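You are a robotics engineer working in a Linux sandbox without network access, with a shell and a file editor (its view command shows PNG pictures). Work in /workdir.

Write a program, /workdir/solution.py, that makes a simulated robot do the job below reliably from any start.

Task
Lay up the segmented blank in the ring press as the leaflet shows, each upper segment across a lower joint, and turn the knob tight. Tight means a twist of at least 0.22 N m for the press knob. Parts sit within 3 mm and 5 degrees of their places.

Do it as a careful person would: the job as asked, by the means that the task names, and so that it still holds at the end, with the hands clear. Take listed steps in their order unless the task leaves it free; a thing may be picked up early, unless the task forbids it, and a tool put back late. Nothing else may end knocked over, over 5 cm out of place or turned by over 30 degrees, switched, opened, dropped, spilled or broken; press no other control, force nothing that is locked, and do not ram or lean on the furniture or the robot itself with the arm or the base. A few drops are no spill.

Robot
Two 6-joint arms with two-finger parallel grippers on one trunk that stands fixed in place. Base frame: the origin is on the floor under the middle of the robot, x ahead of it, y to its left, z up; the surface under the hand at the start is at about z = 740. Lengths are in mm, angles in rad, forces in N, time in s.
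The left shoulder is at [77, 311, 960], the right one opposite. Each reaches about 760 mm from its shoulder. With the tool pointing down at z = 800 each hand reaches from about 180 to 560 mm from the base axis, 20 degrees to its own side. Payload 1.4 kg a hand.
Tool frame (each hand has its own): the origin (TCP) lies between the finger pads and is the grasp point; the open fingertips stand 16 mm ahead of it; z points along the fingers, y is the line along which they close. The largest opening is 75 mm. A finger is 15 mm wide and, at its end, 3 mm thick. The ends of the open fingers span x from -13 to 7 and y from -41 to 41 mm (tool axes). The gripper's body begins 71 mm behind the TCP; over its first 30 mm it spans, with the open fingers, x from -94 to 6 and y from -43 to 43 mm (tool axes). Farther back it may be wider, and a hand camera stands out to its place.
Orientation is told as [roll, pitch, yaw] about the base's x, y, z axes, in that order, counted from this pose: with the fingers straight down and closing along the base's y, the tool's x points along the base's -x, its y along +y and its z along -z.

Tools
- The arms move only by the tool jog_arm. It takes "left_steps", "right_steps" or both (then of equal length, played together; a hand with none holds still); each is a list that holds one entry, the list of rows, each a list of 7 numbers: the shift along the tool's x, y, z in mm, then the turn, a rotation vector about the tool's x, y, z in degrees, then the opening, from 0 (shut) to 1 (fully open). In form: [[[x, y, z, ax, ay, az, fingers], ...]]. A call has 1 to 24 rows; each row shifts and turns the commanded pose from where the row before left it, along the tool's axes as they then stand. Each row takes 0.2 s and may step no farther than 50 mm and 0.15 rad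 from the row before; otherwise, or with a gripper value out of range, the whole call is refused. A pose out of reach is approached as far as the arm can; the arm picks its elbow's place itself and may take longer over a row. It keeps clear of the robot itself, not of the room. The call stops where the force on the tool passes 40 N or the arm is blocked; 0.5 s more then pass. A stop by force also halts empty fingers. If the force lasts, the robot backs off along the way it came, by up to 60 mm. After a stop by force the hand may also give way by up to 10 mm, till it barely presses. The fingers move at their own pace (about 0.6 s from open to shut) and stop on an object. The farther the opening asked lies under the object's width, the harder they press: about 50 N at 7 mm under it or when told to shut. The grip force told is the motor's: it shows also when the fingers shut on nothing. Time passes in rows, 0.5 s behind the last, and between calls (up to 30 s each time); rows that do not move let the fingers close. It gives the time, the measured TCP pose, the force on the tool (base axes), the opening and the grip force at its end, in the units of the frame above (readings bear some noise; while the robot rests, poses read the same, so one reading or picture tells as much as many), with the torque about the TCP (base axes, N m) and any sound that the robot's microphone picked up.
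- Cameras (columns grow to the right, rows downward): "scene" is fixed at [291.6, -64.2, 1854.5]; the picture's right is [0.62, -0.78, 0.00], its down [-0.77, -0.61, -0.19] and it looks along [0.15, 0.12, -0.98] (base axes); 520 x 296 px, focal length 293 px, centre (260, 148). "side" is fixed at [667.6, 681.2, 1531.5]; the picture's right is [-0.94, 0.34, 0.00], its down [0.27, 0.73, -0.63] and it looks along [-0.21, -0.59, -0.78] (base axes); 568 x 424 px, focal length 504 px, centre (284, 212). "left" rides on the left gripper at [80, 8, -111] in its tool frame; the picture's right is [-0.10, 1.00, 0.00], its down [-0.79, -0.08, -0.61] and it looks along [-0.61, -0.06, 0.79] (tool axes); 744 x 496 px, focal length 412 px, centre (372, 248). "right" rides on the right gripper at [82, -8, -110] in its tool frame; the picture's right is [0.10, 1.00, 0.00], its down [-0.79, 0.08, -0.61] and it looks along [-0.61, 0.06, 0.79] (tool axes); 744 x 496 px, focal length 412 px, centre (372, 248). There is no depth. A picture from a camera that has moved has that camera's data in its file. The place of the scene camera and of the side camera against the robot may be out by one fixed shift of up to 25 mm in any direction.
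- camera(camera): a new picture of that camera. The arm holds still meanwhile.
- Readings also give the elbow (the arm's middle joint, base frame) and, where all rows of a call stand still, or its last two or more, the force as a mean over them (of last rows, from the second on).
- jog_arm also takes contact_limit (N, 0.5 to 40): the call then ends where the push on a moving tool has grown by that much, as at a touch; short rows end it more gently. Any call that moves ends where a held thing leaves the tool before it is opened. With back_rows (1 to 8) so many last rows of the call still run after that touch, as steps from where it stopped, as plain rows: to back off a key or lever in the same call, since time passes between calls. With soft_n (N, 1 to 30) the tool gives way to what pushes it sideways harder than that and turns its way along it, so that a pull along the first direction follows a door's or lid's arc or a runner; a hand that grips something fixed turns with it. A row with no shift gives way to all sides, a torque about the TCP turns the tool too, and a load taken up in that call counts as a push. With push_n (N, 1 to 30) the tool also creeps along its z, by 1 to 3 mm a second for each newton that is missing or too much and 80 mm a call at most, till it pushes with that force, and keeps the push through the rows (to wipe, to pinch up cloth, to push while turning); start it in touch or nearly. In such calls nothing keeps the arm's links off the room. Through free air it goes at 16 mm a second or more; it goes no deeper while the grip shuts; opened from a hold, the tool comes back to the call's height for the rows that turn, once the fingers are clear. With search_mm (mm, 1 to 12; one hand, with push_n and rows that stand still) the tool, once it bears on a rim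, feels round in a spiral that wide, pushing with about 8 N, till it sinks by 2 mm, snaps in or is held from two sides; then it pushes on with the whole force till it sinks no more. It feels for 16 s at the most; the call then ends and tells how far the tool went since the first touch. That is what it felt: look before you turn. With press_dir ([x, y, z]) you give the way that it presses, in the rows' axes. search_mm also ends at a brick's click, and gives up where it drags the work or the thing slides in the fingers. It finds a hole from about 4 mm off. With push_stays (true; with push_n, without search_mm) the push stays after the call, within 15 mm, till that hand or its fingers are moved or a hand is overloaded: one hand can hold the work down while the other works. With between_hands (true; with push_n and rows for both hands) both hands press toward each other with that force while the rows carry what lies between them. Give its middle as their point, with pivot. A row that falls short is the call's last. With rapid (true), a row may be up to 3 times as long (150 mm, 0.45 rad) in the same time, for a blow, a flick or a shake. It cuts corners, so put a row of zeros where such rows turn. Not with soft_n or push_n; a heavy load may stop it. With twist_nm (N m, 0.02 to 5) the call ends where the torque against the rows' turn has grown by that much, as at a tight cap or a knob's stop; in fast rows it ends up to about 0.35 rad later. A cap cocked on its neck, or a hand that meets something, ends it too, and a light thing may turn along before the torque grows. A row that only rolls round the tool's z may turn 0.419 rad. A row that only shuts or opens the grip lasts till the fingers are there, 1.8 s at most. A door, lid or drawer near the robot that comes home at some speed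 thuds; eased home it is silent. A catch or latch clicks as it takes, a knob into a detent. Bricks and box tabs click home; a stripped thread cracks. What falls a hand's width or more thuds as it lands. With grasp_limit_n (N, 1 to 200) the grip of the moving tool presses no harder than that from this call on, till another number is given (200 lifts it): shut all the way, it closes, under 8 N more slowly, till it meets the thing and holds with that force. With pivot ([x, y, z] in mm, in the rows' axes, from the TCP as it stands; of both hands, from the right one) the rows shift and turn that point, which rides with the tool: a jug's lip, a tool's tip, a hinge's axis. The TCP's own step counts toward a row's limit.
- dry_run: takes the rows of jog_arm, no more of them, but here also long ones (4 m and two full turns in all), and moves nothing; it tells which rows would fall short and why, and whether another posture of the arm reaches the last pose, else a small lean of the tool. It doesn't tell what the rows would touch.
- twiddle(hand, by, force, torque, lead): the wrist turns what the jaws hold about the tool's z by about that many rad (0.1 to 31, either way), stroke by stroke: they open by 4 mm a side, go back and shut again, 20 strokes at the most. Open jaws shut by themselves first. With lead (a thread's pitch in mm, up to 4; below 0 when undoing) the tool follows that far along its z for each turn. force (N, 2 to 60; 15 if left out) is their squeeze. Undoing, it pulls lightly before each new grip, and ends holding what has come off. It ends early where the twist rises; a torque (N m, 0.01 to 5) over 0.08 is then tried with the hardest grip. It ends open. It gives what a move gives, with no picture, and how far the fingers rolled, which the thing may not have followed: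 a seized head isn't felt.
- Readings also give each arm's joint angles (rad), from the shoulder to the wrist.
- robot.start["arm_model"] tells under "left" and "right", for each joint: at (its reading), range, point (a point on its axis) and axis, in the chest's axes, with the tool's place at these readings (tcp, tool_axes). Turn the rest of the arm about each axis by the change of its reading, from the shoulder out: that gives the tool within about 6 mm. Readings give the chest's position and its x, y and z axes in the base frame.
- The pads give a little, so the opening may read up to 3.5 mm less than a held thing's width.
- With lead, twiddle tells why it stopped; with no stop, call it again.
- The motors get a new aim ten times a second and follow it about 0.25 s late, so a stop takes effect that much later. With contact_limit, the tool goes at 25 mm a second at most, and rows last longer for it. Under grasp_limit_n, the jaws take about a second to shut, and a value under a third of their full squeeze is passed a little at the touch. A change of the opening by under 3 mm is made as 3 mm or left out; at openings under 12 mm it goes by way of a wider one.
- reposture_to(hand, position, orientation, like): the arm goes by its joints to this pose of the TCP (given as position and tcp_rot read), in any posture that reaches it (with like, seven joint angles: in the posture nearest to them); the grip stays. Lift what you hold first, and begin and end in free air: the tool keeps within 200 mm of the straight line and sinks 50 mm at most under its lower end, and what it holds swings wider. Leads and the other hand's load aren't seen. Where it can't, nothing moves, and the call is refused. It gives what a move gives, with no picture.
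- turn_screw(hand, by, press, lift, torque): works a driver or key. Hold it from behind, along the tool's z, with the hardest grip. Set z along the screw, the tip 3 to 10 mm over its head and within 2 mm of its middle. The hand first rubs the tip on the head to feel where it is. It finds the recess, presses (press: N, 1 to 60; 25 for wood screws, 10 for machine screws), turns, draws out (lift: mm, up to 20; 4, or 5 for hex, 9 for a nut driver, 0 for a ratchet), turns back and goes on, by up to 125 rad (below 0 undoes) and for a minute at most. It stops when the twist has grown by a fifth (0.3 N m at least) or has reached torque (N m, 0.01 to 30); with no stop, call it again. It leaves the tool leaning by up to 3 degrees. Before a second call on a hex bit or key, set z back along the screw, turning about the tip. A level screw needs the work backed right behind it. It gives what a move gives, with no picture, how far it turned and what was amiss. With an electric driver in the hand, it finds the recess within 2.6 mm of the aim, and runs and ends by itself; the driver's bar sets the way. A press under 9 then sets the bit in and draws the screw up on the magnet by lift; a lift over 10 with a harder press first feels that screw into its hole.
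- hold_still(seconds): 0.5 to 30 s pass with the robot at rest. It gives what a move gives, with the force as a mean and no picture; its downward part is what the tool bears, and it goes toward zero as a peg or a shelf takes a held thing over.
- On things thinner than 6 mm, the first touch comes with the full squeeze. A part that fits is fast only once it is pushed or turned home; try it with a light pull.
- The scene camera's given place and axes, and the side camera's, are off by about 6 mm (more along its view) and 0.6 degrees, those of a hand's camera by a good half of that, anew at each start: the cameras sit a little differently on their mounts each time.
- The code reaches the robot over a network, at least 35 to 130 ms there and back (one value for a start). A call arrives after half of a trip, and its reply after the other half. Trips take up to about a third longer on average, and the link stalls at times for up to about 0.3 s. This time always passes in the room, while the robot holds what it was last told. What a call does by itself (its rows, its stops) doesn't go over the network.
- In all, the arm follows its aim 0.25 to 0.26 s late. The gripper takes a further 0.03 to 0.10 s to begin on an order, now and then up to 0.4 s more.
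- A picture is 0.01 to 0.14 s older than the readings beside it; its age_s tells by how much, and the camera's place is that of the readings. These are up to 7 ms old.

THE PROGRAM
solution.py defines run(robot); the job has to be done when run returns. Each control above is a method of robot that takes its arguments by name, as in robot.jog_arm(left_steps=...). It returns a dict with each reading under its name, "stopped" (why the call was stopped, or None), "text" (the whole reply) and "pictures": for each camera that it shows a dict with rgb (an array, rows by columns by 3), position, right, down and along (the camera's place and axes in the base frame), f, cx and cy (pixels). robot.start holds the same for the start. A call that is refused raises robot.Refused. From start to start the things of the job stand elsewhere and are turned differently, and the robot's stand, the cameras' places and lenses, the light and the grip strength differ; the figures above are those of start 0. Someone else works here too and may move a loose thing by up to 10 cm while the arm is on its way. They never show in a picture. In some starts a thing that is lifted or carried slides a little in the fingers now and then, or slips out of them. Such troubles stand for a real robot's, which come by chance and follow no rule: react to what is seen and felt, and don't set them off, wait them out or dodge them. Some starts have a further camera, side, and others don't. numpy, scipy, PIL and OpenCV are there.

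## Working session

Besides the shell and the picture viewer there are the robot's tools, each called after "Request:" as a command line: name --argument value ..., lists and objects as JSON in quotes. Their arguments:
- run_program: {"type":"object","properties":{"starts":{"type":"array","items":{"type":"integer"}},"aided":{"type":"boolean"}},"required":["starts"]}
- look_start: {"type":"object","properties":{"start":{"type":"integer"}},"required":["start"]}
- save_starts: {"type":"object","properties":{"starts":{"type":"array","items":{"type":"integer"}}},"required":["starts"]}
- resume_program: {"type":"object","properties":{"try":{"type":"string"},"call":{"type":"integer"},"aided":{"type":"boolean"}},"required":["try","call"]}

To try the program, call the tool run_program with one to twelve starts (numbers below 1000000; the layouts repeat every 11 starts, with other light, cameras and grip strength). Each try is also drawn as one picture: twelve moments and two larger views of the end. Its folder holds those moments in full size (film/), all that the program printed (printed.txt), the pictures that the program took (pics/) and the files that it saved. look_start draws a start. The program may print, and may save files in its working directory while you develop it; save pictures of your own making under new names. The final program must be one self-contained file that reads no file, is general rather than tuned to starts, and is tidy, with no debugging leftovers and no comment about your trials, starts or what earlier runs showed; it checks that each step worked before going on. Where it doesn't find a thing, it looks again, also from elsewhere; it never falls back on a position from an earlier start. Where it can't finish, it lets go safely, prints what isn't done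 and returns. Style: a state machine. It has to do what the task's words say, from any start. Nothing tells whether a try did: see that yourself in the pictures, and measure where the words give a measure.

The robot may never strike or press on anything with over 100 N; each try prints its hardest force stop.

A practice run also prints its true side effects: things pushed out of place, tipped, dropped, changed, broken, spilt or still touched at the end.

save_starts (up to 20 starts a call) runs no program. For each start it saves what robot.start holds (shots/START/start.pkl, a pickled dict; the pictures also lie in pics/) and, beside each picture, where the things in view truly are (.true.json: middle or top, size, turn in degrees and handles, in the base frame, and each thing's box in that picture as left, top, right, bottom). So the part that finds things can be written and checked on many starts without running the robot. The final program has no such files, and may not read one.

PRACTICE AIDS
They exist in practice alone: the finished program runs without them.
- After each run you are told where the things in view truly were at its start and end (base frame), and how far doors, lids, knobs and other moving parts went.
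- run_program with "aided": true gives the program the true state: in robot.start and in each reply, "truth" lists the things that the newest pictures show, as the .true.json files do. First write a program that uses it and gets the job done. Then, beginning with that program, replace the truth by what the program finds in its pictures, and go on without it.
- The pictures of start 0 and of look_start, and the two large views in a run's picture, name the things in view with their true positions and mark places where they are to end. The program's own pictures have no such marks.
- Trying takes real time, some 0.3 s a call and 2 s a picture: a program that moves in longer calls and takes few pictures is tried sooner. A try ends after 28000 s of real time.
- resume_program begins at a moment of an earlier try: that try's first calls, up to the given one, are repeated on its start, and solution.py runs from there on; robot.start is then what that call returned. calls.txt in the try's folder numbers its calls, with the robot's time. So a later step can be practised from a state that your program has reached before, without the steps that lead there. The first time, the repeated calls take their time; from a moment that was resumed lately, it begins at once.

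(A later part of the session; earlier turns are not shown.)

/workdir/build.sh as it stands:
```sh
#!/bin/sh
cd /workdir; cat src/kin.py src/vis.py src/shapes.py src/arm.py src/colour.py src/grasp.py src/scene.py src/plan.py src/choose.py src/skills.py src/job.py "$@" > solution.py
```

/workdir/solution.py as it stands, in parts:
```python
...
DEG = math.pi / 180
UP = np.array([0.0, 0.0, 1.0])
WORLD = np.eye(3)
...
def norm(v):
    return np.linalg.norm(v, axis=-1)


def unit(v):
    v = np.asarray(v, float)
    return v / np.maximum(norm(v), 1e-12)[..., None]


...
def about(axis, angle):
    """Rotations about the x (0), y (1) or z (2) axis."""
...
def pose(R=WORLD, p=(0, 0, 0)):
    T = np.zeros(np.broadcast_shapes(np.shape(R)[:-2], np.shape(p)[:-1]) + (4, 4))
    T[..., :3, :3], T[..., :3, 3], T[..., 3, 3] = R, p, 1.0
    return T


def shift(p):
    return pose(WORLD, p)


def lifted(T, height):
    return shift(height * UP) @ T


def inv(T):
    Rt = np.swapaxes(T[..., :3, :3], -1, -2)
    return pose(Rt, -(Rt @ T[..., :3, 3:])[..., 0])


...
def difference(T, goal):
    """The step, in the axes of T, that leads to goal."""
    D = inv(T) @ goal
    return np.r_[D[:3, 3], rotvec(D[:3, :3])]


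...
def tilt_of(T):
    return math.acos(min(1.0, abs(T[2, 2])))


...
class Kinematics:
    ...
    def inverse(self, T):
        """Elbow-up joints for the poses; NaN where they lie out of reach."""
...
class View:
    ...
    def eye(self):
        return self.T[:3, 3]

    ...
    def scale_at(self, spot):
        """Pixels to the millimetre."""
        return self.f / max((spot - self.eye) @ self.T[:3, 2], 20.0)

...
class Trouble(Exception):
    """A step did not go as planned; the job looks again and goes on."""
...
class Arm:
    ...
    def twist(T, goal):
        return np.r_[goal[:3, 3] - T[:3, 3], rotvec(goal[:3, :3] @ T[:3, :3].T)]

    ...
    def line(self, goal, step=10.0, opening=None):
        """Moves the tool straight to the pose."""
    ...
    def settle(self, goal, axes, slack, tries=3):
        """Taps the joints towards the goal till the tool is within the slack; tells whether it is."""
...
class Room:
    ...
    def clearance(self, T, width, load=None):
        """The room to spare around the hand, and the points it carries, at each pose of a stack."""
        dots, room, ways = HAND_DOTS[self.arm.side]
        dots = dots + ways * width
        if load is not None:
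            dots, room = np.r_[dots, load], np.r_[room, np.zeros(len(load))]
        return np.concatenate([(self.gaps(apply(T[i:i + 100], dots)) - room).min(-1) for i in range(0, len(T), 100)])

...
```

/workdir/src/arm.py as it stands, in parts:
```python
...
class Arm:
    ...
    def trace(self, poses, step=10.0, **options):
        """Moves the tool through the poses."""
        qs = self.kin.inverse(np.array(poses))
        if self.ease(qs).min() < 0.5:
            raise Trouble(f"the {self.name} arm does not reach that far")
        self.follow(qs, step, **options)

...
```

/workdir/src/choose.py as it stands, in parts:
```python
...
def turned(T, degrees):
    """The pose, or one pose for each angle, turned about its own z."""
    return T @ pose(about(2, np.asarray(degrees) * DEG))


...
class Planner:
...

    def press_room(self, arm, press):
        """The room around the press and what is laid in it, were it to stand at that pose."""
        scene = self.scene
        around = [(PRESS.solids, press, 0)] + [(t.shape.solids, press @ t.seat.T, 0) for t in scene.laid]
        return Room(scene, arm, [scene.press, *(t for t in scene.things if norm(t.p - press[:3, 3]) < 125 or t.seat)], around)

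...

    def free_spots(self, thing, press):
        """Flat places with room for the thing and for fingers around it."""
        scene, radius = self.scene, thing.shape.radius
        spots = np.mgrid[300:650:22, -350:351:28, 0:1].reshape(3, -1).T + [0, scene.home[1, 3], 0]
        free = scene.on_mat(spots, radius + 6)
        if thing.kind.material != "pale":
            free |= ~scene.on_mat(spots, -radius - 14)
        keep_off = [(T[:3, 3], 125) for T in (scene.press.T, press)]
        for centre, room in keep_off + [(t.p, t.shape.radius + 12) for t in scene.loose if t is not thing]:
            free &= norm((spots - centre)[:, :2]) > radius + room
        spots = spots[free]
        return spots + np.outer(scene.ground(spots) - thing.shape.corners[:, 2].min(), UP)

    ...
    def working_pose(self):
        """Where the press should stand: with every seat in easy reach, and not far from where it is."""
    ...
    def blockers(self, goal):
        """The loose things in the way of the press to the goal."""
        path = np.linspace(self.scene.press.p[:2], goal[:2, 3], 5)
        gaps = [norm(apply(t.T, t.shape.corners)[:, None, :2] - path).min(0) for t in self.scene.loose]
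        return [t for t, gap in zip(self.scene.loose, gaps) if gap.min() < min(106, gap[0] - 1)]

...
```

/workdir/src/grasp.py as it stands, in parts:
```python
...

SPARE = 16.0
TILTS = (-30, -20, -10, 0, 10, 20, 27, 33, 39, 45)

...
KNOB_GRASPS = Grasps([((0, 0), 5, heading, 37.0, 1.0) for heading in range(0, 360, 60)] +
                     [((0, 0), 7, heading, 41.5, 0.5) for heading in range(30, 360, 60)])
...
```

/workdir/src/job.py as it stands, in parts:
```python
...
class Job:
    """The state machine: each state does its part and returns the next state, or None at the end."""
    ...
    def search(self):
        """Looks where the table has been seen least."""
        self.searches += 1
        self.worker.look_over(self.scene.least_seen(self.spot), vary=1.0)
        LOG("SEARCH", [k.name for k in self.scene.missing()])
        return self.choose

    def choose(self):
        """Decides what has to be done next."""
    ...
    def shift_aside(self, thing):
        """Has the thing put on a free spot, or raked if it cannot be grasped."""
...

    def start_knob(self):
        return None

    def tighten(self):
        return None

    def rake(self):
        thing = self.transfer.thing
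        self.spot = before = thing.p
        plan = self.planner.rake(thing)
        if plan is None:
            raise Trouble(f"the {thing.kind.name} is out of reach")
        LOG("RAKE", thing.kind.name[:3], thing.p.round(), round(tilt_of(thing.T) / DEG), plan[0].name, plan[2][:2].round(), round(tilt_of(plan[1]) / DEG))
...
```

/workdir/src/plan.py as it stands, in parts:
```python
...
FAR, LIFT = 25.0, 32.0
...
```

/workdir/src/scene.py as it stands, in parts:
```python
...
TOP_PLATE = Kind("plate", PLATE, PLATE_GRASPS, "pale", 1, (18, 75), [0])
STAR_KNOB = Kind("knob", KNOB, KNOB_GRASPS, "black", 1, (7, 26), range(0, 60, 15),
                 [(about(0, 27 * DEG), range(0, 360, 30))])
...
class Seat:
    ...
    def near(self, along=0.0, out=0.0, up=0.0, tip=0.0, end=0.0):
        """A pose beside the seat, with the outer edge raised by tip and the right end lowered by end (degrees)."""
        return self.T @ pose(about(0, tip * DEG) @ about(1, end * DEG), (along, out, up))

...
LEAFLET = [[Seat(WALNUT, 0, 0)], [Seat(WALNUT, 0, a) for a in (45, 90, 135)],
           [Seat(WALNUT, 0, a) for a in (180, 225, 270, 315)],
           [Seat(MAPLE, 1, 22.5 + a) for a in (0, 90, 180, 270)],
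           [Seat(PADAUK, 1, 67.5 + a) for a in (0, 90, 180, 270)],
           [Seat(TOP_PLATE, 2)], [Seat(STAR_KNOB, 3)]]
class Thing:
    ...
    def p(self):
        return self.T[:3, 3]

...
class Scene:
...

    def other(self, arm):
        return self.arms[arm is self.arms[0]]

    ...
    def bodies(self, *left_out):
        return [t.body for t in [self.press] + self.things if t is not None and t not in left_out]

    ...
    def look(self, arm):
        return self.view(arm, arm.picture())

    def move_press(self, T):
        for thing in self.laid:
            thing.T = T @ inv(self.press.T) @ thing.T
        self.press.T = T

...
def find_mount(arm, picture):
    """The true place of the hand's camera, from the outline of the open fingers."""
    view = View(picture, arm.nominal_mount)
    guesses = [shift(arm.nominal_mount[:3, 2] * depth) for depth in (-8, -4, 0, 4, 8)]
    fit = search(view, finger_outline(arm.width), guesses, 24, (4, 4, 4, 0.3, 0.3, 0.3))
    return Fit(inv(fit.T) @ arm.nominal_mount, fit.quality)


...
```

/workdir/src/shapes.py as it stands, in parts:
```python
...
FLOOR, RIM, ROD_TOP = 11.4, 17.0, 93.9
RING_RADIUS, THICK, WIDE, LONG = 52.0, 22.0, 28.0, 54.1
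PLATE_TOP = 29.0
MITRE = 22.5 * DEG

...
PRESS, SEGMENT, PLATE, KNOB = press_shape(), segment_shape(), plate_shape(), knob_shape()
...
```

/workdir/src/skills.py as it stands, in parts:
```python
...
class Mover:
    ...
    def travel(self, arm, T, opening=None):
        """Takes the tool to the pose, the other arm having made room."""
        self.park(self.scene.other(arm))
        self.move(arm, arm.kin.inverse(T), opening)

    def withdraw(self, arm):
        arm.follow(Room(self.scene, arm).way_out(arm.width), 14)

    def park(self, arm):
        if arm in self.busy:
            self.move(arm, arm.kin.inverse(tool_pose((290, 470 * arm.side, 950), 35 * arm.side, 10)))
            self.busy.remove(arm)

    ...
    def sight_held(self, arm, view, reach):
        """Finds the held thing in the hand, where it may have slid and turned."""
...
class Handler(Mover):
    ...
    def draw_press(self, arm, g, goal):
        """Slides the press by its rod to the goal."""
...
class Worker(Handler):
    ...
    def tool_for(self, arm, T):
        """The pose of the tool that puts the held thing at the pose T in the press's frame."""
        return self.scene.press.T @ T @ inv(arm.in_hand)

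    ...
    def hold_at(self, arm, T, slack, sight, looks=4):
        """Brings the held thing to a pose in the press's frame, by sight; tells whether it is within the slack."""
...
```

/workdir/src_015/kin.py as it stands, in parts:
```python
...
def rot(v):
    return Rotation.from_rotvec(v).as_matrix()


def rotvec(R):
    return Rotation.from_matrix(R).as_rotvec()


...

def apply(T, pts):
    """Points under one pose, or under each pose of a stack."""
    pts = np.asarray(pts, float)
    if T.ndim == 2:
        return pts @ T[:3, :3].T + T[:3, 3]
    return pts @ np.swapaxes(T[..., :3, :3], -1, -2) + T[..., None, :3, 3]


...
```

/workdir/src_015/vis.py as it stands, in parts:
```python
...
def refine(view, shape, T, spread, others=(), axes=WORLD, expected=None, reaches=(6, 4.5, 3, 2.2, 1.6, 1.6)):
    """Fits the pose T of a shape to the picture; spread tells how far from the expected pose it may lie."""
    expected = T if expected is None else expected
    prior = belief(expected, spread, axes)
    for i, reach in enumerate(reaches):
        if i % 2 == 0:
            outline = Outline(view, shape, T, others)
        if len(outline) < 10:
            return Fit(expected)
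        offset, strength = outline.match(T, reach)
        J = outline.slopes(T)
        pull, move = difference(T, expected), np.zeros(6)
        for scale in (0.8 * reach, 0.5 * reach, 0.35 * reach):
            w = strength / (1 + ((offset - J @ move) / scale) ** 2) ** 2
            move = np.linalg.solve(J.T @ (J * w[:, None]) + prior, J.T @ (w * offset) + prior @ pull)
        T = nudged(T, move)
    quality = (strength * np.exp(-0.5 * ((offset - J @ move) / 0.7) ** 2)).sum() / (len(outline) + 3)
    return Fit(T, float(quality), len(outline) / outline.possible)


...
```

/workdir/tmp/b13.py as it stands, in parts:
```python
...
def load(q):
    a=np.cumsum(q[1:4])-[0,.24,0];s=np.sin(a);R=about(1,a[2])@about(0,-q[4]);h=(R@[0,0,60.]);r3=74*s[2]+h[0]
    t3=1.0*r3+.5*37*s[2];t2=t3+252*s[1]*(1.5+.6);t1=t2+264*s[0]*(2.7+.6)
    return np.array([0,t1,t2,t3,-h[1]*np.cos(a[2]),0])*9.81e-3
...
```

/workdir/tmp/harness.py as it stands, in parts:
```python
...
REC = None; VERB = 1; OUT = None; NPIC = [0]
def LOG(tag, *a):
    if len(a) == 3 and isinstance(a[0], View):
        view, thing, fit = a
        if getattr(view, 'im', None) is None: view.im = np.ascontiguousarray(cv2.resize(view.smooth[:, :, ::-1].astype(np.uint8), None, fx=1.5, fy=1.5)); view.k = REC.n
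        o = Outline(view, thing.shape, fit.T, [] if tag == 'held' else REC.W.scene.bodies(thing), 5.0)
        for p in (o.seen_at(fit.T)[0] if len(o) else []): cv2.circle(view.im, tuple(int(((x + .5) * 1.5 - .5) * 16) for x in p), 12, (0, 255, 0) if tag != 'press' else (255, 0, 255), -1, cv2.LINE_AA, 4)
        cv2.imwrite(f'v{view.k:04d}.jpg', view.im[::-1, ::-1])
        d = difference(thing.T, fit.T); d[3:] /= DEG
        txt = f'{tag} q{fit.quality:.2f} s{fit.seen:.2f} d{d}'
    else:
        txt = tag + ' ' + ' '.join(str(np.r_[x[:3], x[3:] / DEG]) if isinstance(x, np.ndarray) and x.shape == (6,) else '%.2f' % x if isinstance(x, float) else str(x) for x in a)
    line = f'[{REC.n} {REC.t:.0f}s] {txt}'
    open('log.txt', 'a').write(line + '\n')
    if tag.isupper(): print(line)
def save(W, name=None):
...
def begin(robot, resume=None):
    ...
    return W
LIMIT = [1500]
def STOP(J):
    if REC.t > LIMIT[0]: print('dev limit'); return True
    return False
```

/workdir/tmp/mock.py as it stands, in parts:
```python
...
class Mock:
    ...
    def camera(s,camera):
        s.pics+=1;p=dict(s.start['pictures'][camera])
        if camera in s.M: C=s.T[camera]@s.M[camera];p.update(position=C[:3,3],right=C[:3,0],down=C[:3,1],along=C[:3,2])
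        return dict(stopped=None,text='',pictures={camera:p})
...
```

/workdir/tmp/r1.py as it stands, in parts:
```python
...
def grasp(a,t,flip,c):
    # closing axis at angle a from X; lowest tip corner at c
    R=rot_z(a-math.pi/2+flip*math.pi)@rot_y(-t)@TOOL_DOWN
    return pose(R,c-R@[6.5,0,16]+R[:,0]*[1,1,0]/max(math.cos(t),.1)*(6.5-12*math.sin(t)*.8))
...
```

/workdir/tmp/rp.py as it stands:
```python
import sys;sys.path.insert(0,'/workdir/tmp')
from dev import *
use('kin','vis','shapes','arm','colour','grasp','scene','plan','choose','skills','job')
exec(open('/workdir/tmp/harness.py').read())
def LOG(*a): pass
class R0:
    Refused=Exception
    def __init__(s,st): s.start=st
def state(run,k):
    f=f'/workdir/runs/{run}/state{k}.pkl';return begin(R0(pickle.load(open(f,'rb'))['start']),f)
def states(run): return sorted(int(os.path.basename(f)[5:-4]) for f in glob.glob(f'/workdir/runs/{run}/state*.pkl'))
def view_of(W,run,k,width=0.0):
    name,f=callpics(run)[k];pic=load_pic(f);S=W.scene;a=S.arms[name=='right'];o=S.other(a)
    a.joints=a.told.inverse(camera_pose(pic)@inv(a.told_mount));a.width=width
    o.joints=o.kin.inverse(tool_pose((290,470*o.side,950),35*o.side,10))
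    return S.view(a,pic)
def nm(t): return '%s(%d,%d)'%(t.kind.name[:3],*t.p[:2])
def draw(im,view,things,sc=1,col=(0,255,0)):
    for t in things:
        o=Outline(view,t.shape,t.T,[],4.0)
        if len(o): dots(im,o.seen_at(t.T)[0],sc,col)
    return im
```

```bash
cd /workdir && python3 - <<'E'
def sub(f,a,b,n=1):
    s=open(f).read();assert s.count(a)>=1,(f,a);open(f,'w').write(s.replace(a,b,n))
sub('src/choose.py','''    def free_spots(self''','''    def swing(self, arm, G, highest):
        """The range of turns (degrees, clockwise) for a stroke at the knob with the tool at G in its frame, and its ease."""
        seat, turns = LEAFLET[-1][0], np.arange(0, 360, 5)
        tools = np.array([self.scene.press.T @ turned(seat.near(up=up), turns) @ G for up in (0, highest)])
        ease = arm.ease(arm.kin.inverse(tools)).min(0)
        ease[self.press_room(arm, self.scene.press.T, 3).clearance(tools[0], KNOB_OPENING) < 2] = 0.0
        for length in (120, 90, 60, 40):
            worst = np.min([np.roll(ease, k) for k in range(length // 5 + 1)], 0)
            if worst.max() > 10:
                return turns[worst.argmax()], length, worst.max()
        return 0, 0, 0.0

    def knob_stroke(self):
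        """The arm, the tool's pose in the knob's frame, and the start and length of the best stroke."""
        strokes = [(arm, G, *self.swing(arm, G, LIFT)) for arm in self.arms for G in KNOB_GRASPS.T[:len(TILTS)]]
        return max(strokes, key=lambda s: s[3] + min(s[4], 22) - tilt_of(s[1]) / DEG / 4)[:4]

    def free_spots(self''')
sub('src/choose.py','''    def press_room(self, arm, press):
        """The room around the press and what is laid in it, were it to stand at that pose."""
        scene = self.scene
        around = [(PRESS.solids, press, 0)] + [(t.shape.solids, press @ t.seat.T, 0) for t in scene.laid]''','''    def press_room(self, arm, press, layers=4):
        """The room around the press and its lowest layers, were it to stand at that pose."""
        scene = self.scene
        around = [(PRESS.solids, press, 0)] + [(t.shape.solids, press @ t.seat.T, 0) for t in scene.laid if t.seat.layer < layers]''')
sub('src/grasp.py','SPARE = 16.0\n','SPARE, KNOB_OPENING = 16.0, 56.0\n')
sub('src/shapes.py','PLATE_TOP = 29.0\n','PLATE_TOP, PITCH = 29.0, 1.25\n')
sub('src/scene.py','''    def other(self, arm):''','''    def the(self, kind):
        return next(t for t in self.things if t.kind is kind)

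    def other(self, arm):''')
sub('src/job.py','''    def start_knob(self):
        return None

    def tighten(self):
        return None
''','''    def start_knob(self):
        arm, seat = self.transfer.arm, self.transfer.seat
        start, length, _ = self.planner.swing(arm, inv(arm.in_hand), seat.travel + 22)
        if not length:
            raise Trouble("the knob is held in a way that does not reach the rod")
        self.worker.start_knob(arm, seat, start, length)
        return self.tighten

    def tighten(self):
        self.worker.tighten(*self.planner.knob_stroke())
        return None
''')
E
cat >> src/skills.py <<'E'

    def sight_over_plate(self, arm, reach=6):
        """Finds the plate, and with it the rod, and the knob if it is held, with the hand's own camera."""
        scene = self.scene
        view, plate = scene.look(arm), scene.the(TOP_PLATE)
        if arm.held is not None:
            self.sight_held(arm, view, 3)
        guesses = [shift(unit(plate.p - view.eye) * depth) @ plate.T for depth in (0, -reach / 2, reach / 2, -reach, reach)]
        others = scene.bodies(plate, *(t for t in scene.laid if t.shape is SEGMENT))
        fit = search(view, PLATE, guesses, int(reach * view.scale_at(plate.p)), (reach, reach, 4, 2, 2, 0.1), others, keep=5)
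        LOG("plate", view, plate, fit)
        if fit.quality < 0.45:
            raise Trouble("the plate is not where it was")
        scene.move_press(fit.T @ inv(plate.T) @ scene.press.T)
        return view

    def turn_knob(self, arm, degrees, down, step=36.0):
        """Turns the gripped knob clockwise about the rod, bearing down by some mm; tells whether the twist rose."""
        axis = pose(self.scene.press.T[:3, :3], self.scene.the(STAR_KNOB).p)
        turns = np.linspace(0, degrees, int(degrees / 8) + 2)[1:]
        poses = axis @ pose(about(2, -turns * DEG), np.outer(down + turns * PITCH / 360, -UP)) @ inv(axis) @ arm.T
        before = arm.T
        try:
            arm.trace(poses, step, twist_nm=0.3)
        except Stopped as stop:
            LOG("TWIST", stop, arm.twist(before, arm.T), arm.moment * 100)
            return True
        LOG("turned", degrees, arm.twist(before, arm.T), arm.twist(arm.T, poses[-1]), arm.moment * 100)
        return False

    def start_knob(self, arm, seat, start, length):
        """Sets the held knob on the rod's end and gives it a first turn."""
        scene, knob = self.scene, arm.held

        def at(up, turn=start):
            return turned(seat.near(up=seat.travel + up), turn)

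        def log(tag):
            self.sight_over_plate(arm)
            LOG(tag, difference(scene.press.T @ at(0), knob.T))

        self.travel(arm, self.tool_for(arm, at(20)))
        self.sight_over_plate(arm, 12)
        arm.line(self.tool_for(arm, at(5)), 6)
        self.hold_at(arm, at(3), (0.5, 0.5, 1.4, 1.3, 1.3, 8), self.sight_over_plate, 6)
        LOG("OVER", difference(scene.press.T @ at(0), knob.T))
        arm.line(self.tool_for(arm, at(-6)), 3)
        log("ON")
        self.turn_knob(arm, length, 5.0, 25)
        log("TURNED")
        T = arm.T
        arm.line(lifted(T, 7), 3)
        log("PULLED")
        arm.line(T, 3)
        log("BACK")
        arm.held, knob.seat = None, seat
        arm.grip(KNOB_OPENING)

    def sight_knob(self, arm, guesses=(0, -15, 15, 30)):
        """Finds the knob on the rod; returns how far it is above the hub."""
        scene, knob = self.scene, self.scene.the(STAR_KNOB)
        view = self.sight_over_plate(arm, 8)
        fit = search(view, KNOB, list(turned(knob.T, guesses)), 8, (1.5, 1.5, 3, 2, 2, 15), scene.bodies(knob), keep=4)
        LOG("knob", view, knob, fit)
        if fit.quality < 0.4:
            raise Trouble("the knob is not on the rod")
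        knob.T = fit.T
        return difference(scene.press.T @ knob.seat.T, knob.T)

    def tighten(self, arm, G, start, length):
        scene, knob = self.scene, self.scene.the(STAR_KNOB)
        LOG("STROKES", arm.name, round(tilt_of(G) / DEG), start, length)
        other = scene.other(arm)
        if other in self.busy:
            self.withdraw(other)

        def tool(turn, up=0.0):
            height = (inv(scene.press.T) @ knob.T)[2, 3]
            return scene.press.T @ pose(about(2, turn * DEG), (height + up) * UP) @ G

        if arm in self.busy:
            self.withdraw(arm)
        self.travel(arm, tool(start, 25), KNOB_OPENING)
        self.sight_knob(arm)
        arm.line(tool(start))
        stops = 0
        for n in range(34):
            offset = self.sight_knob(arm)
            turn = start - (start + 10 - offset[5] / DEG) % 60 + 10
            if abs(turn - start) > 12:
                arm.line(tool(turn))
            arm.settle(tool(turn), WORLD, (1.5, 1.5, 1.5, 3, 3, 4), 2)
            arm.grip(0.0)
            width, before = arm.width, arm.T
            tight = self.turn_knob(arm, turn - start + length, 0.0)
            knob.T = turned(knob.T, arm.twist(before, arm.T)[5] / DEG)
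            LOG("STROKE", n, offset, round(turn - start), width, round(arm.twist(before, arm.T)[5] / DEG), scene.press.p[:2], arm.moment * 100)
            arm.grip(KNOB_OPENING)
            stops += tight
            if stops >= 2:
                break
            now = start - length + (arm.twist(tool(start - length), arm.T)[5] / DEG)
            arm.trace([tool(t) for t in np.linspace(now, start, 12)[1:]], 48)
        LOG("END", self.sight_knob(arm))
        self.withdraw(arm)
        self.park(arm)
E
cat > tmp/e12.py <<'E'
def run(robot):
    W = begin(robot); S = W.scene
    for a in S.arms: a.mount = find_mount(a, robot.start['pictures'][a.name]).T
    J = Job(W); J.run_bare = False
    if BARE(robot):
        for s in sum(LEAFLET[:5], []): pass
        survey = J.survey
        def bare():
            survey(); P = J.planner
            J.press_goal = P.working_pose()
            while P.blockers(J.press_goal):
                st = J.shift_aside(P.blockers(J.press_goal)[0])
                while st != J.choose: st = st()
            J.draw_press()
            for step in LEAFLET[:5]: step.clear()
            seat = LEAFLET[5][0]; seat.T = shift(RIM * UP); seat.travel = ROD_TOP - RIM
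            J.checked |= {0, 1}; P.handiness = lambda *a: 1.0
            return J.choose
        J.survey = bare
    J.run(J.calibrate)
def BARE(robot):
    import os
    return os.getcwd().endswith(('start7', 'start1'))
E
cat > tmp/lm.py <<'E'
# logic mock: ideal robot, perception stubbed, offline scene
import sys;sys.path.insert(0,'/workdir/tmp')
import mock,runpy,os,pickle,time,numpy as np
def go(n,tail):
    os.makedirs(f'/tmp/mock/start{n}',exist_ok=True);os.chdir(f'/tmp/mock/start{n}');open('log.txt','w')
    g={};exec(compile(open('/workdir/solution.py').read(),'solution.py','exec'),g);m=mock.Mock(n)
    Fit=g['Fit'];g['search']=lambda v,s,gs,*a,**k:Fit(gs[0],.9,1.);g['find_mount']=lambda a,p:Fit(a.mount)
    L0=g['LOG'];g['LOG']=lambda t,*a:None if a and isinstance(a[0],g['View']) else L0(t,*a)
    g['save']=lambda *a:None;g['LIMIT'][0]=3000
    def cal(W):
        S=W.scene;off,P=pickle.load(open(f'/workdir/tmp/off{n}.pkl','rb'));S.press=g['Thing'](g['RING_PRESS'],P);S.given=S.home=P;K={k.name:k for k in g['PARTS']}
        S.things=[g['Thing'](K[k],T,t) for k,T,t in pickle.load(open(f'/workdir/tmp/scene{n}.pkl','rb'))];return True
    g['Mover'].calibrate=cal;g['Scene'].take_stock=lambda s,v:None
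    lo=g['Mover'].look_over
    def look_over(W,spot,forget=0,vary=0):
        lo(W,spot,0,vary)
        for t in W.scene.loose:
            if np.linalg.norm(t.p-spot)<5 and t.T[2,2]<.8: t.T=g['pose'](np.eye(3),(*t.p[:2],760))
    g['Mover'].look_over=look_over
    grip=g['Arm'].grip;want=[0]
    def gr(a,o):
        grip(a,o)
        if o==0 and want[0]: a.fake=want[0];want[0]=0
        elif o>0: a.fake=None
        if getattr(a,'fake',None): a.width=a.fake
    rd=g['Arm'].read
    def read(a,r):
        rd(a,r)
        if getattr(a,'fake',None): a.width=a.fake
    g['Arm'].grip=gr;g['Arm'].read=read
    down=g['Handler'].reach_down
    def rdn(W,arm,thing,G,opening): down(W,arm,thing,G,opening);want[0]=8 if thing is W.scene.press else opening-17
    g['Handler'].reach_down=rdn
    fl=g['Worker'].fit_laid;g['Worker'].fit_laid=lambda W,v,t:Fit(W.scene.press.T@t.seat.T,.9,1)
    t0=time.time();g['run'](m);print('mock',n,'t %.0f calls %d pics %d cpu %.0f'%(m.t,m.calls,m.pics,time.time()-t0))
for n in sys.argv[1:]: go(int(n),None)
E
./build.sh tmp/harness.py tmp/e12.py; (python3 tmp/lm.py 7 > tmp/o1.txt 2>&1 &); python3 tmp/lm.py 5 2>&1 | cut -c1-150 | grep -v "STROKE " | tail -50; echo; grep -v "STROKE " tmp/o1.txt | cut -c1-150| tail -30
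```

```text
[871 1572s] TROUBLE the press is not to be seen
[887 1604s] TROUBLE the press is not to be seen
[903 1634s] TROUBLE the press is not to be seen
[919 1665s] TROUBLE the press is not to be seen
[935 1696s] TROUBLE the press is not to be seen
[951 1726s] TROUBLE the press is not to be seen
[967 1757s] TROUBLE the press is not to be seen
[983 1788s] TROUBLE the press is not to be seen
[999 1819s] TROUBLE the press is not to be seen
[1015 1850s] TROUBLE the press is not to be seen
[1031 1881s] TROUBLE the press is not to be seen
[1047 1912s] TROUBLE the press is not to be seen
[1063 1944s] TROUBLE the press is not to be seen
[1079 1974s] TROUBLE the press is not to be seen
[1095 2005s] TROUBLE the press is not to be seen
[1111 2036s] TROUBLE the press is not to be seen
[1127 2067s] TROUBLE the press is not to be seen
[1143 2098s] TROUBLE the press is not to be seen
[1159 2129s] TROUBLE the press is not to be seen
[1175 2159s] TROUBLE the press is not to be seen
[1191 2191s] TROUBLE the press is not to be seen
[1207 2222s] TROUBLE the press is not to be seen
[1223 2252s] TROUBLE the press is not to be seen
[1239 2283s] TROUBLE the press is not to be seen
[1255 2314s] TROUBLE the press is not to be seen
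[1271 2344s] TROUBLE the press is not to be seen
[1287 2375s] TROUBLE the press is not to be seen
[1303 2406s] TROUBLE the press is not to be seen
[1319 2436s] TROUBLE the press is not to be seen
[1335 2467s] TROUBLE the press is not to be seen
[1351 2498s] TROUBLE the press is not to be seen
[1367 2529s] TROUBLE the press is not to be seen
[1383 2559s] TROUBLE the press is not to be seen
[1399 2590s] TROUBLE the press is not to be seen
[1415 2621s] TROUBLE the press is not to be seen
[1431 2653s] TROUBLE the press is not to be seen
[1447 2683s] TROUBLE the press is not to be seen
[1463 2714s] TROUBLE the press is not to be seen
[1479 2745s] TROUBLE the press is not to be seen
[1495 2776s] TROUBLE the press is not to be seen
[1511 2807s] TROUBLE the press is not to be seen
[1527 2838s] TROUBLE the press is not to be seen
[1543 2868s] TROUBLE the press is not to be seen
[1559 2899s] TROUBLE the press is not to be seen
[1575 2931s] TROUBLE the press is not to be seen
[1591 2961s] TROUBLE the press is not to be seen
[1607 2992s] TROUBLE the press is not to be seen
[1623 3023s] TROUBLE the press is not to be seen
dev limit
mock 5 t 3023 calls 981 pics 642 cpu 26

[525 1089s] TROUBLE the right arm does not reach that far
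[529 1095s] STROKES right 39 90 120
[531 1102s] TROUBLE the right arm does not reach that far
[535 1109s] STROKES right 39 90 120
[537 1116s] TROUBLE the right arm does not reach that far
[541 1122s] STROKES right 39 90 120
[543 1128s] TROUBLE the right arm does not reach that far
[547 1134s] STROKES right 39 90 120
[549 1141s] TROUBLE the right arm does not reach that far
[553 1148s] STROKES right 39 90 120
[555 1155s] TROUBLE the right arm does not reach that far
[559 1162s] STROKES right 39 90 120
[561 1168s] TROUBLE the right arm does not reach that far
[565 1174s] STROKES right 39 90 120
[567 1181s] TROUBLE the right arm does not reach that far
[571 1187s] STROKES right 39 90 120
[573 1194s] TROUBLE the right arm does not reach that far
[577 1200s] STROKES right 39 90 120
[579 1206s] TROUBLE the right arm does not reach that far
[583 1213s] STROKES right 39 90 120
[585 1219s] TROUBLE the right arm does not reach that far
[589 1226s] STROKES right 39 90 120
[591 1233s] TROUBLE the right arm does not reach that far
[595 1239s] STROKES right 39 90 120
[597 1246s] TROUBLE the right arm does not reach that far
[601 1252s] STROKES right 39 90 120
[603 1258s] TROUBLE the right arm does not reach that far
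[607 1265s] STROKES right 39 90 120
[609 1272s] TROUBLE the right arm does not reach that far
[613 1278s] STROKES right 39 90 120
```

```bash
cd /workdir && grep -v "state\|hold\|saved" /tmp/mock/start5/log.txt | awk '/TROUBLE/{c++} c<3' | tail -12 | cut -c1-170; echo; grep -v "state\|hold\|saved" /tmp/mock/start7/log.txt | awk '/TROUBLE/{c++} c<2' | tail -22 | cut -c1-170
```

```text
[483 813s] turned 120.00 [  -4.2    7.3   -0.4    0.    -0.1 -120. ] [-0.1  0.1  0.   0.   0.1  0. ] [0 0 0]
[483 813s] STROKE 9 [ -0.   -0.   -1.7   0.    0.  -30. ] 0 0.00 -120 [507.5 -50.5] [0 0 0]
[489 827s] turned 120.00 [  -4.     7.    -0.5    0.1   -0.3 -120. ] [-0.3  0.2  0.1  0.1  0.2  0. ] [0 0 0]
[489 827s] STROKE 10 [  -0.    -0.    -1.8   -0.     0.  -150. ] 0 0.00 -120 [507.5 -50.4] [0 0 0]
[495 840s] turned 120.00 [  -3.2    5.9   -0.9    0.6   -1.2 -120. ] [-1.1  1.   0.3  0.6  1.   0. ] [0 0 0]
[495 840s] STROKE 11 [-0.  -0.1 -1.9  0.  -0.  90. ] 0 0.00 -120 [507.5 -50.4] [0 0 0]
[502 855s] turned 119.98 [  -0.1    3.4   -1.3    2.7   -5.7 -120.2] [-4.8  4.8  0.2  3.   4.3  0.3] [0 0 0]
[502 855s] STROKE 12 [ -0.1  -0.4  -2.6   0.    0.  -30. ] 0 0.00 -120 [507.5 -50.1] [0 0 0]
[509 873s] turned 119.82 [  11.3  -32.3   37.6   14.6  -41.3 -122.8] [-18.2  42.2 -39.5  22.7  26.8   7.2] [0 0 0]
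[509 873s] STROKE 13 [  -0.9   -2.7   -4.7   -0.     0.  -150.2] 0 0.00 -123 [507.9 -48.5] [0 0 0]
[516 886s] TROUBLE the right arm does not reach that far
[535 924s] TROUBLE the press is not to be seen

[124 220s] turned 120.00 [  -3.6    6.1   -0.4   -0.    -0.  -120. ] [ 0.  0. -0.  0. -0.  0.] [0 0 0]
[124 220s] STROKE 3 [ -0.    0.   -1.8   0.    0.  -90. ] 0 0.00 -120 [498.8 -43.9] [0 0 0]
[130 233s] turned 120.00 [  -3.6    6.1   -0.4   -0.    -0.  -120. ] [ 0.  0. -0.  0. -0.  0.] [0 0 0]
[130 233s] STROKE 4 [ -0.    0.   -1.8   0.   -0.  150. ] 0 0.00 -120 [498.8 -43.9] [0 0 0]
[136 246s] turned 120.00 [  -3.6    6.1   -0.4   -0.    -0.  -120. ] [ 0.  0. -0.  0.  0.  0.] [0 0 0]
[136 246s] STROKE 5 [-0.   0.  -1.8  0.   0.  30. ] 0 0.00 -120 [498.8 -43.9] [0 0 0]
[142 259s] turned 120.00 [  -3.6    6.1   -0.4    0.    -0.  -120. ] [ 0.  0. -0.  0.  0.  0.] [0 0 0]
[142 259s] STROKE 6 [ -0.    0.   -1.8   0.    0.  -90. ] 0 0.00 -120 [498.8 -43.9] [0 0 0]
[148 273s] turned 120.00 [  -3.6    6.1   -0.4    0.    -0.  -120. ] [ 0.  0. -0.  0.  0.  0.] [0 0 0]
[148 273s] STROKE 7 [ -0.    0.   -1.8   0.   -0.  150. ] 0 0.00 -120 [498.8 -43.9] [0 0 0]
[154 286s] turned 120.00 [  -3.6    6.1   -0.3    0.    -0.  -120. ] [ 0.   0.  -0.1  0.   0.   0. ] [0 0 0]
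[154 286s] STROKE 8 [-0.   0.  -1.8  0.   0.  30. ] 0 0.00 -120 [498.8 -43.9] [0 0 0]
[160 299s] turned 120.00 [  -3.6    6.    -0.1    0.    -0.1 -120. ] [ 0.   0.1 -0.3  0.   0.   0. ] [0 0 0]
[160 299s] STROKE 9 [ -0.   -0.   -1.8   0.    0.  -90. ] 0 0.00 -120 [498.8 -43.9] [0 0 0]
[166 312s] turned 119.99 [  -3.7    5.8    1.     0.    -0.2 -120. ] [ 0.   0.2 -1.3  0.1  0.1  0.1] [0 0 0]
[166 312s] STROKE 10 [ -0.1  -0.   -1.6   0.   -0.  150. ] 0 0.00 -120 [498.9 -43.9] [0 0 0]
[173 326s] turned 119.94 [  -4.     4.9    5.9    0.1   -1.  -120.2] [ 0.   1.  -5.6  0.6  0.5  0.3] [0 0 0]
[173 326s] STROKE 11 [-0.3 -0.  -1.1  0.   0.  29.9] 0 0.00 -120 [498.9 -43.9] [0 0 0]
[180 341s] turned 119.74 [  -4.7    2.    29.8    0.8   -4.5 -120.9] [ -0.3   4.5 -25.6   2.9   2.4   1.2] [0 0 0]
[180 341s] STROKE 12 [ -1.4  -0.2   1.6   0.    0.  -90.3] 0 0.00 -121 [499.2 -43.8] [0 0 0]
[186 352s] TROUBLE the right arm does not reach that far
[193 367s] STROKES right 39 90 120
```

```bash
cd /workdir && python3 - <<'E'
def sub(f,a,b,n=1):
    s=open(f).read();assert s.count(a)>=1,(f,a);open(f,'w').write(s.replace(a,b,n))
sub('src/kin.py','''def apply(T, pts):''','''def rigid(T):
    """The pose freed of rounding errors."""
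    return pose(rot(rotvec(T[:3, :3])), T[:3, 3])


def apply(T, pts):''')
sub('src/scene.py','''            thing.T = T @ inv(self.press.T) @ thing.T
        self.press.T = T''','''            thing.T = rigid(T @ inv(self.press.T) @ thing.T)
        self.press.T = rigid(T)''')
sub('src/vis.py','return Fit(T, float(quality)','return Fit(rigid(T), float(quality)')
sub('tmp/harness.py',"    if REC.t > LIMIT[0]:","    if REC.t > LIMIT[0] or open('log.txt').read().count('TROUBLE') > LIMIT[1]:")
sub('tmp/harness.py',"LIMIT = [1500]","LIMIT = [1300, 8]")
E
./build.sh tmp/harness.py tmp/e12.py; (python3 tmp/lm.py 7 0 > tmp/o1.txt 2>&1 &); python3 tmp/lm.py 5 6 2>&1 | cut -c1-150 | grep -v "STROKE \|LAID" | tail -50; echo; grep -v "STROKE \|LAID" tmp/o1.txt | cut -c1-150| tail -40
```

```text
[20 32s] FOUND 18 []
[28 48s] DRAWN [0. 0. 0. 0. 0. 0.]
[44 73s] STAGED pad [ 454. -203.  760.]
[44 73s] RAKE pad [690.  26. 759.] 0 right [-22.  53.] 58
[52 97s]   NOW [-17.2  41.6   0. ] 0
[192 319s] STAGED wal [366. 132. 751.]
[348 556s] STAGED pad [477. 102. 760.]
[391 625s] PLATE [ -0.   0. -12.   0.   0.   0.]
[393 628s] PLATE [-0.  0. -2.  0.  0.  0.]
[409 652s] OVER [-0.1  0.   3.1 -0.2  0.1  0.7]
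[411 655s] ON [-0.  0. -6.  0.  0. -0.]
[413 659s] TURNED [ -0.    0.  -11.2   0.    0.  -60. ]
[415 661s] PULLED [ -0.    0.   -4.2   0.    0.  -60. ]
[417 663s] BACK [ -0.    0.  -11.2   0.    0.  -60. ]
[418 664s] STROKES right 33 90 120
[630 1141s] END [  -0.     0.    -1.7   -0.     0.  -150. ]
mock 5 t 1150 calls 454 pics 179 cpu 13
[20 32s] FOUND 18 []
[34 53s] STAGED wal [366. 177. 751.]
[42 69s] DRAWN [ 0. -0.  0.  0.  0. -0.]
[45 73s] RAKE pla [ 732. -275.  749.] 7 right [-58. -58.] 58
[53 96s]   NOW [-49.5 -49.5   0. ] 7
[53 96s] RAKE pad [709.  44. 759.] 1 left [-29.  71.] 58
[61 121s]   NOW [-24.9  60.1   0. ] 1
[74 138s] STAGED pad [631. 177. 760.]
[204 334s] STAGED wal [ 476. -214.  760.]
[290 459s] STAGED map [565. 234. 760.]
[356 562s] STAGED pad [367. -19. 751.]
[386 609s] STAGED pad [366. 177. 751.]
[430 677s] PLATE [ -0.   0. -12.   0.   0.  -0.]
[432 680s] PLATE [-0.  0. -2.  0.  0. -0.]
[448 705s] OVER [-0.2  0.   3.1 -0.1  0.1  0.3]
[450 707s] ON [-0.  0. -6.  0.  0.  0.]
[453 715s] TURNED [  -0.     0.   -11.4    0.     0.  -120. ]
[455 717s] PULLED [  -0.     0.    -4.4    0.     0.  -120. ]
[457 719s] BACK [  -0.     0.   -11.4    0.     0.  -120. ]
[458 720s] STROKES left 27 30 120
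[668 1187s] END [ -0.    0.   -1.9   0.   -0.  150. ]
mock 6 t 1193 calls 477 pics 193 cpu 13

[20 32s] FOUND 18 []
[34 56s] STAGED wal [344. -86. 751.]
[45 80s] DRAWN [0. 0. 0. 0. 0. 0.]
[67 110s] PLATE [ -0.   0. -12.   0.   0.  -0.]
[69 114s] PLATE [-0.  0. -2.  0.  0. -0.]
[85 140s] OVER [-0.1  0.   3.1 -0.1  0.1  0.5]
[87 143s] ON [-0.  0. -6.  0.  0. -0.]
[90 149s] TURNED [ -0.    0.  -11.3   0.    0.  -90. ]
[92 151s] PULLED [ -0.    0.   -4.3   0.    0.  -90. ]
[94 154s] BACK [ -0.    0.  -11.3   0.    0.  -90. ]
[95 155s] STROKES right 27 90 120
[307 622s] END [ -0.    0.   -1.8   0.   -0.  150. ]
mock 7 t 630 calls 241 pics 69 cpu 3
[20 33s] FOUND 18 []
[33 52s] STAGED wal [344. -74. 751.]
[41 67s] DRAWN [0. 0. 0. 0. 0. 0.]
[44 71s] RAKE pad [701. -87. 759.] 1 right [-62. -62.] 58
[52 92s]   NOW [-53.7 -53.7   0. ] 1
[52 92s] RAKE map [712.  44. 760.] 1 left [-88.   0.] 52
[62 125s]   NOW [-76.   0.   0.] 1
[62 125s] RAKE wal [379.  95. 753.] 90 left [-31.  13.] 0
[68 139s]   NOW [-19.4   8.    7. ] 0
[201 338s] STAGED wal [ 366. -242.  751.]
[287 463s] STAGED map [499. 177. 760.]
[370 590s] STAGED pad [498. 178. 760.]
[412 652s] PLATE [ -0.  -0. -12.  -0.   0.   0.]
[414 655s] PLATE [-0. -0. -2. -0.  0.  0.]
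[430 680s] OVER [-0.2  0.   3.1 -0.1  0.1  0.3]
[432 682s] ON [-0.  0. -6.  0.  0.  0.]
[435 690s] TURNED [  -0.     0.   -11.4    0.     0.  -120. ]
[437 692s] PULLED [  -0.     0.    -4.4    0.     0.  -120. ]
[439 694s] BACK [  -0.     0.   -11.4    0.     0.  -120. ]
[440 695s] STROKES left 33 25 120
[650 1168s] END [ -0.    0.   -1.9   0.   -0.  145. ]
mock 0 t 1175 calls 465 pics 187 cpu 14
```

```bash
cd /workdir && sed -i "s/    if tag.isupper(): print(line)/    if tag in PRINTED: print(line)/" tmp/harness.py && echo "PRINTED = ('TROUBLE', 'REFUSED', 'LOST')" >> tmp/harness.py && ./build.sh tmp/harness.py tmp/e12.py && cat > tmp/lg.sh <<'E'
#!/bin/sh
# lg.sh run [regex] : upper-case lines of a log
grep -E "^\[[0-9]+ [0-9]+s\] +(${2:-[A-Z]})" /workdir/runs/$1/log.txt | cut -c1-${3:-130}
E
chmod +x tmp/lg.sh
```

```text
(no output)
```

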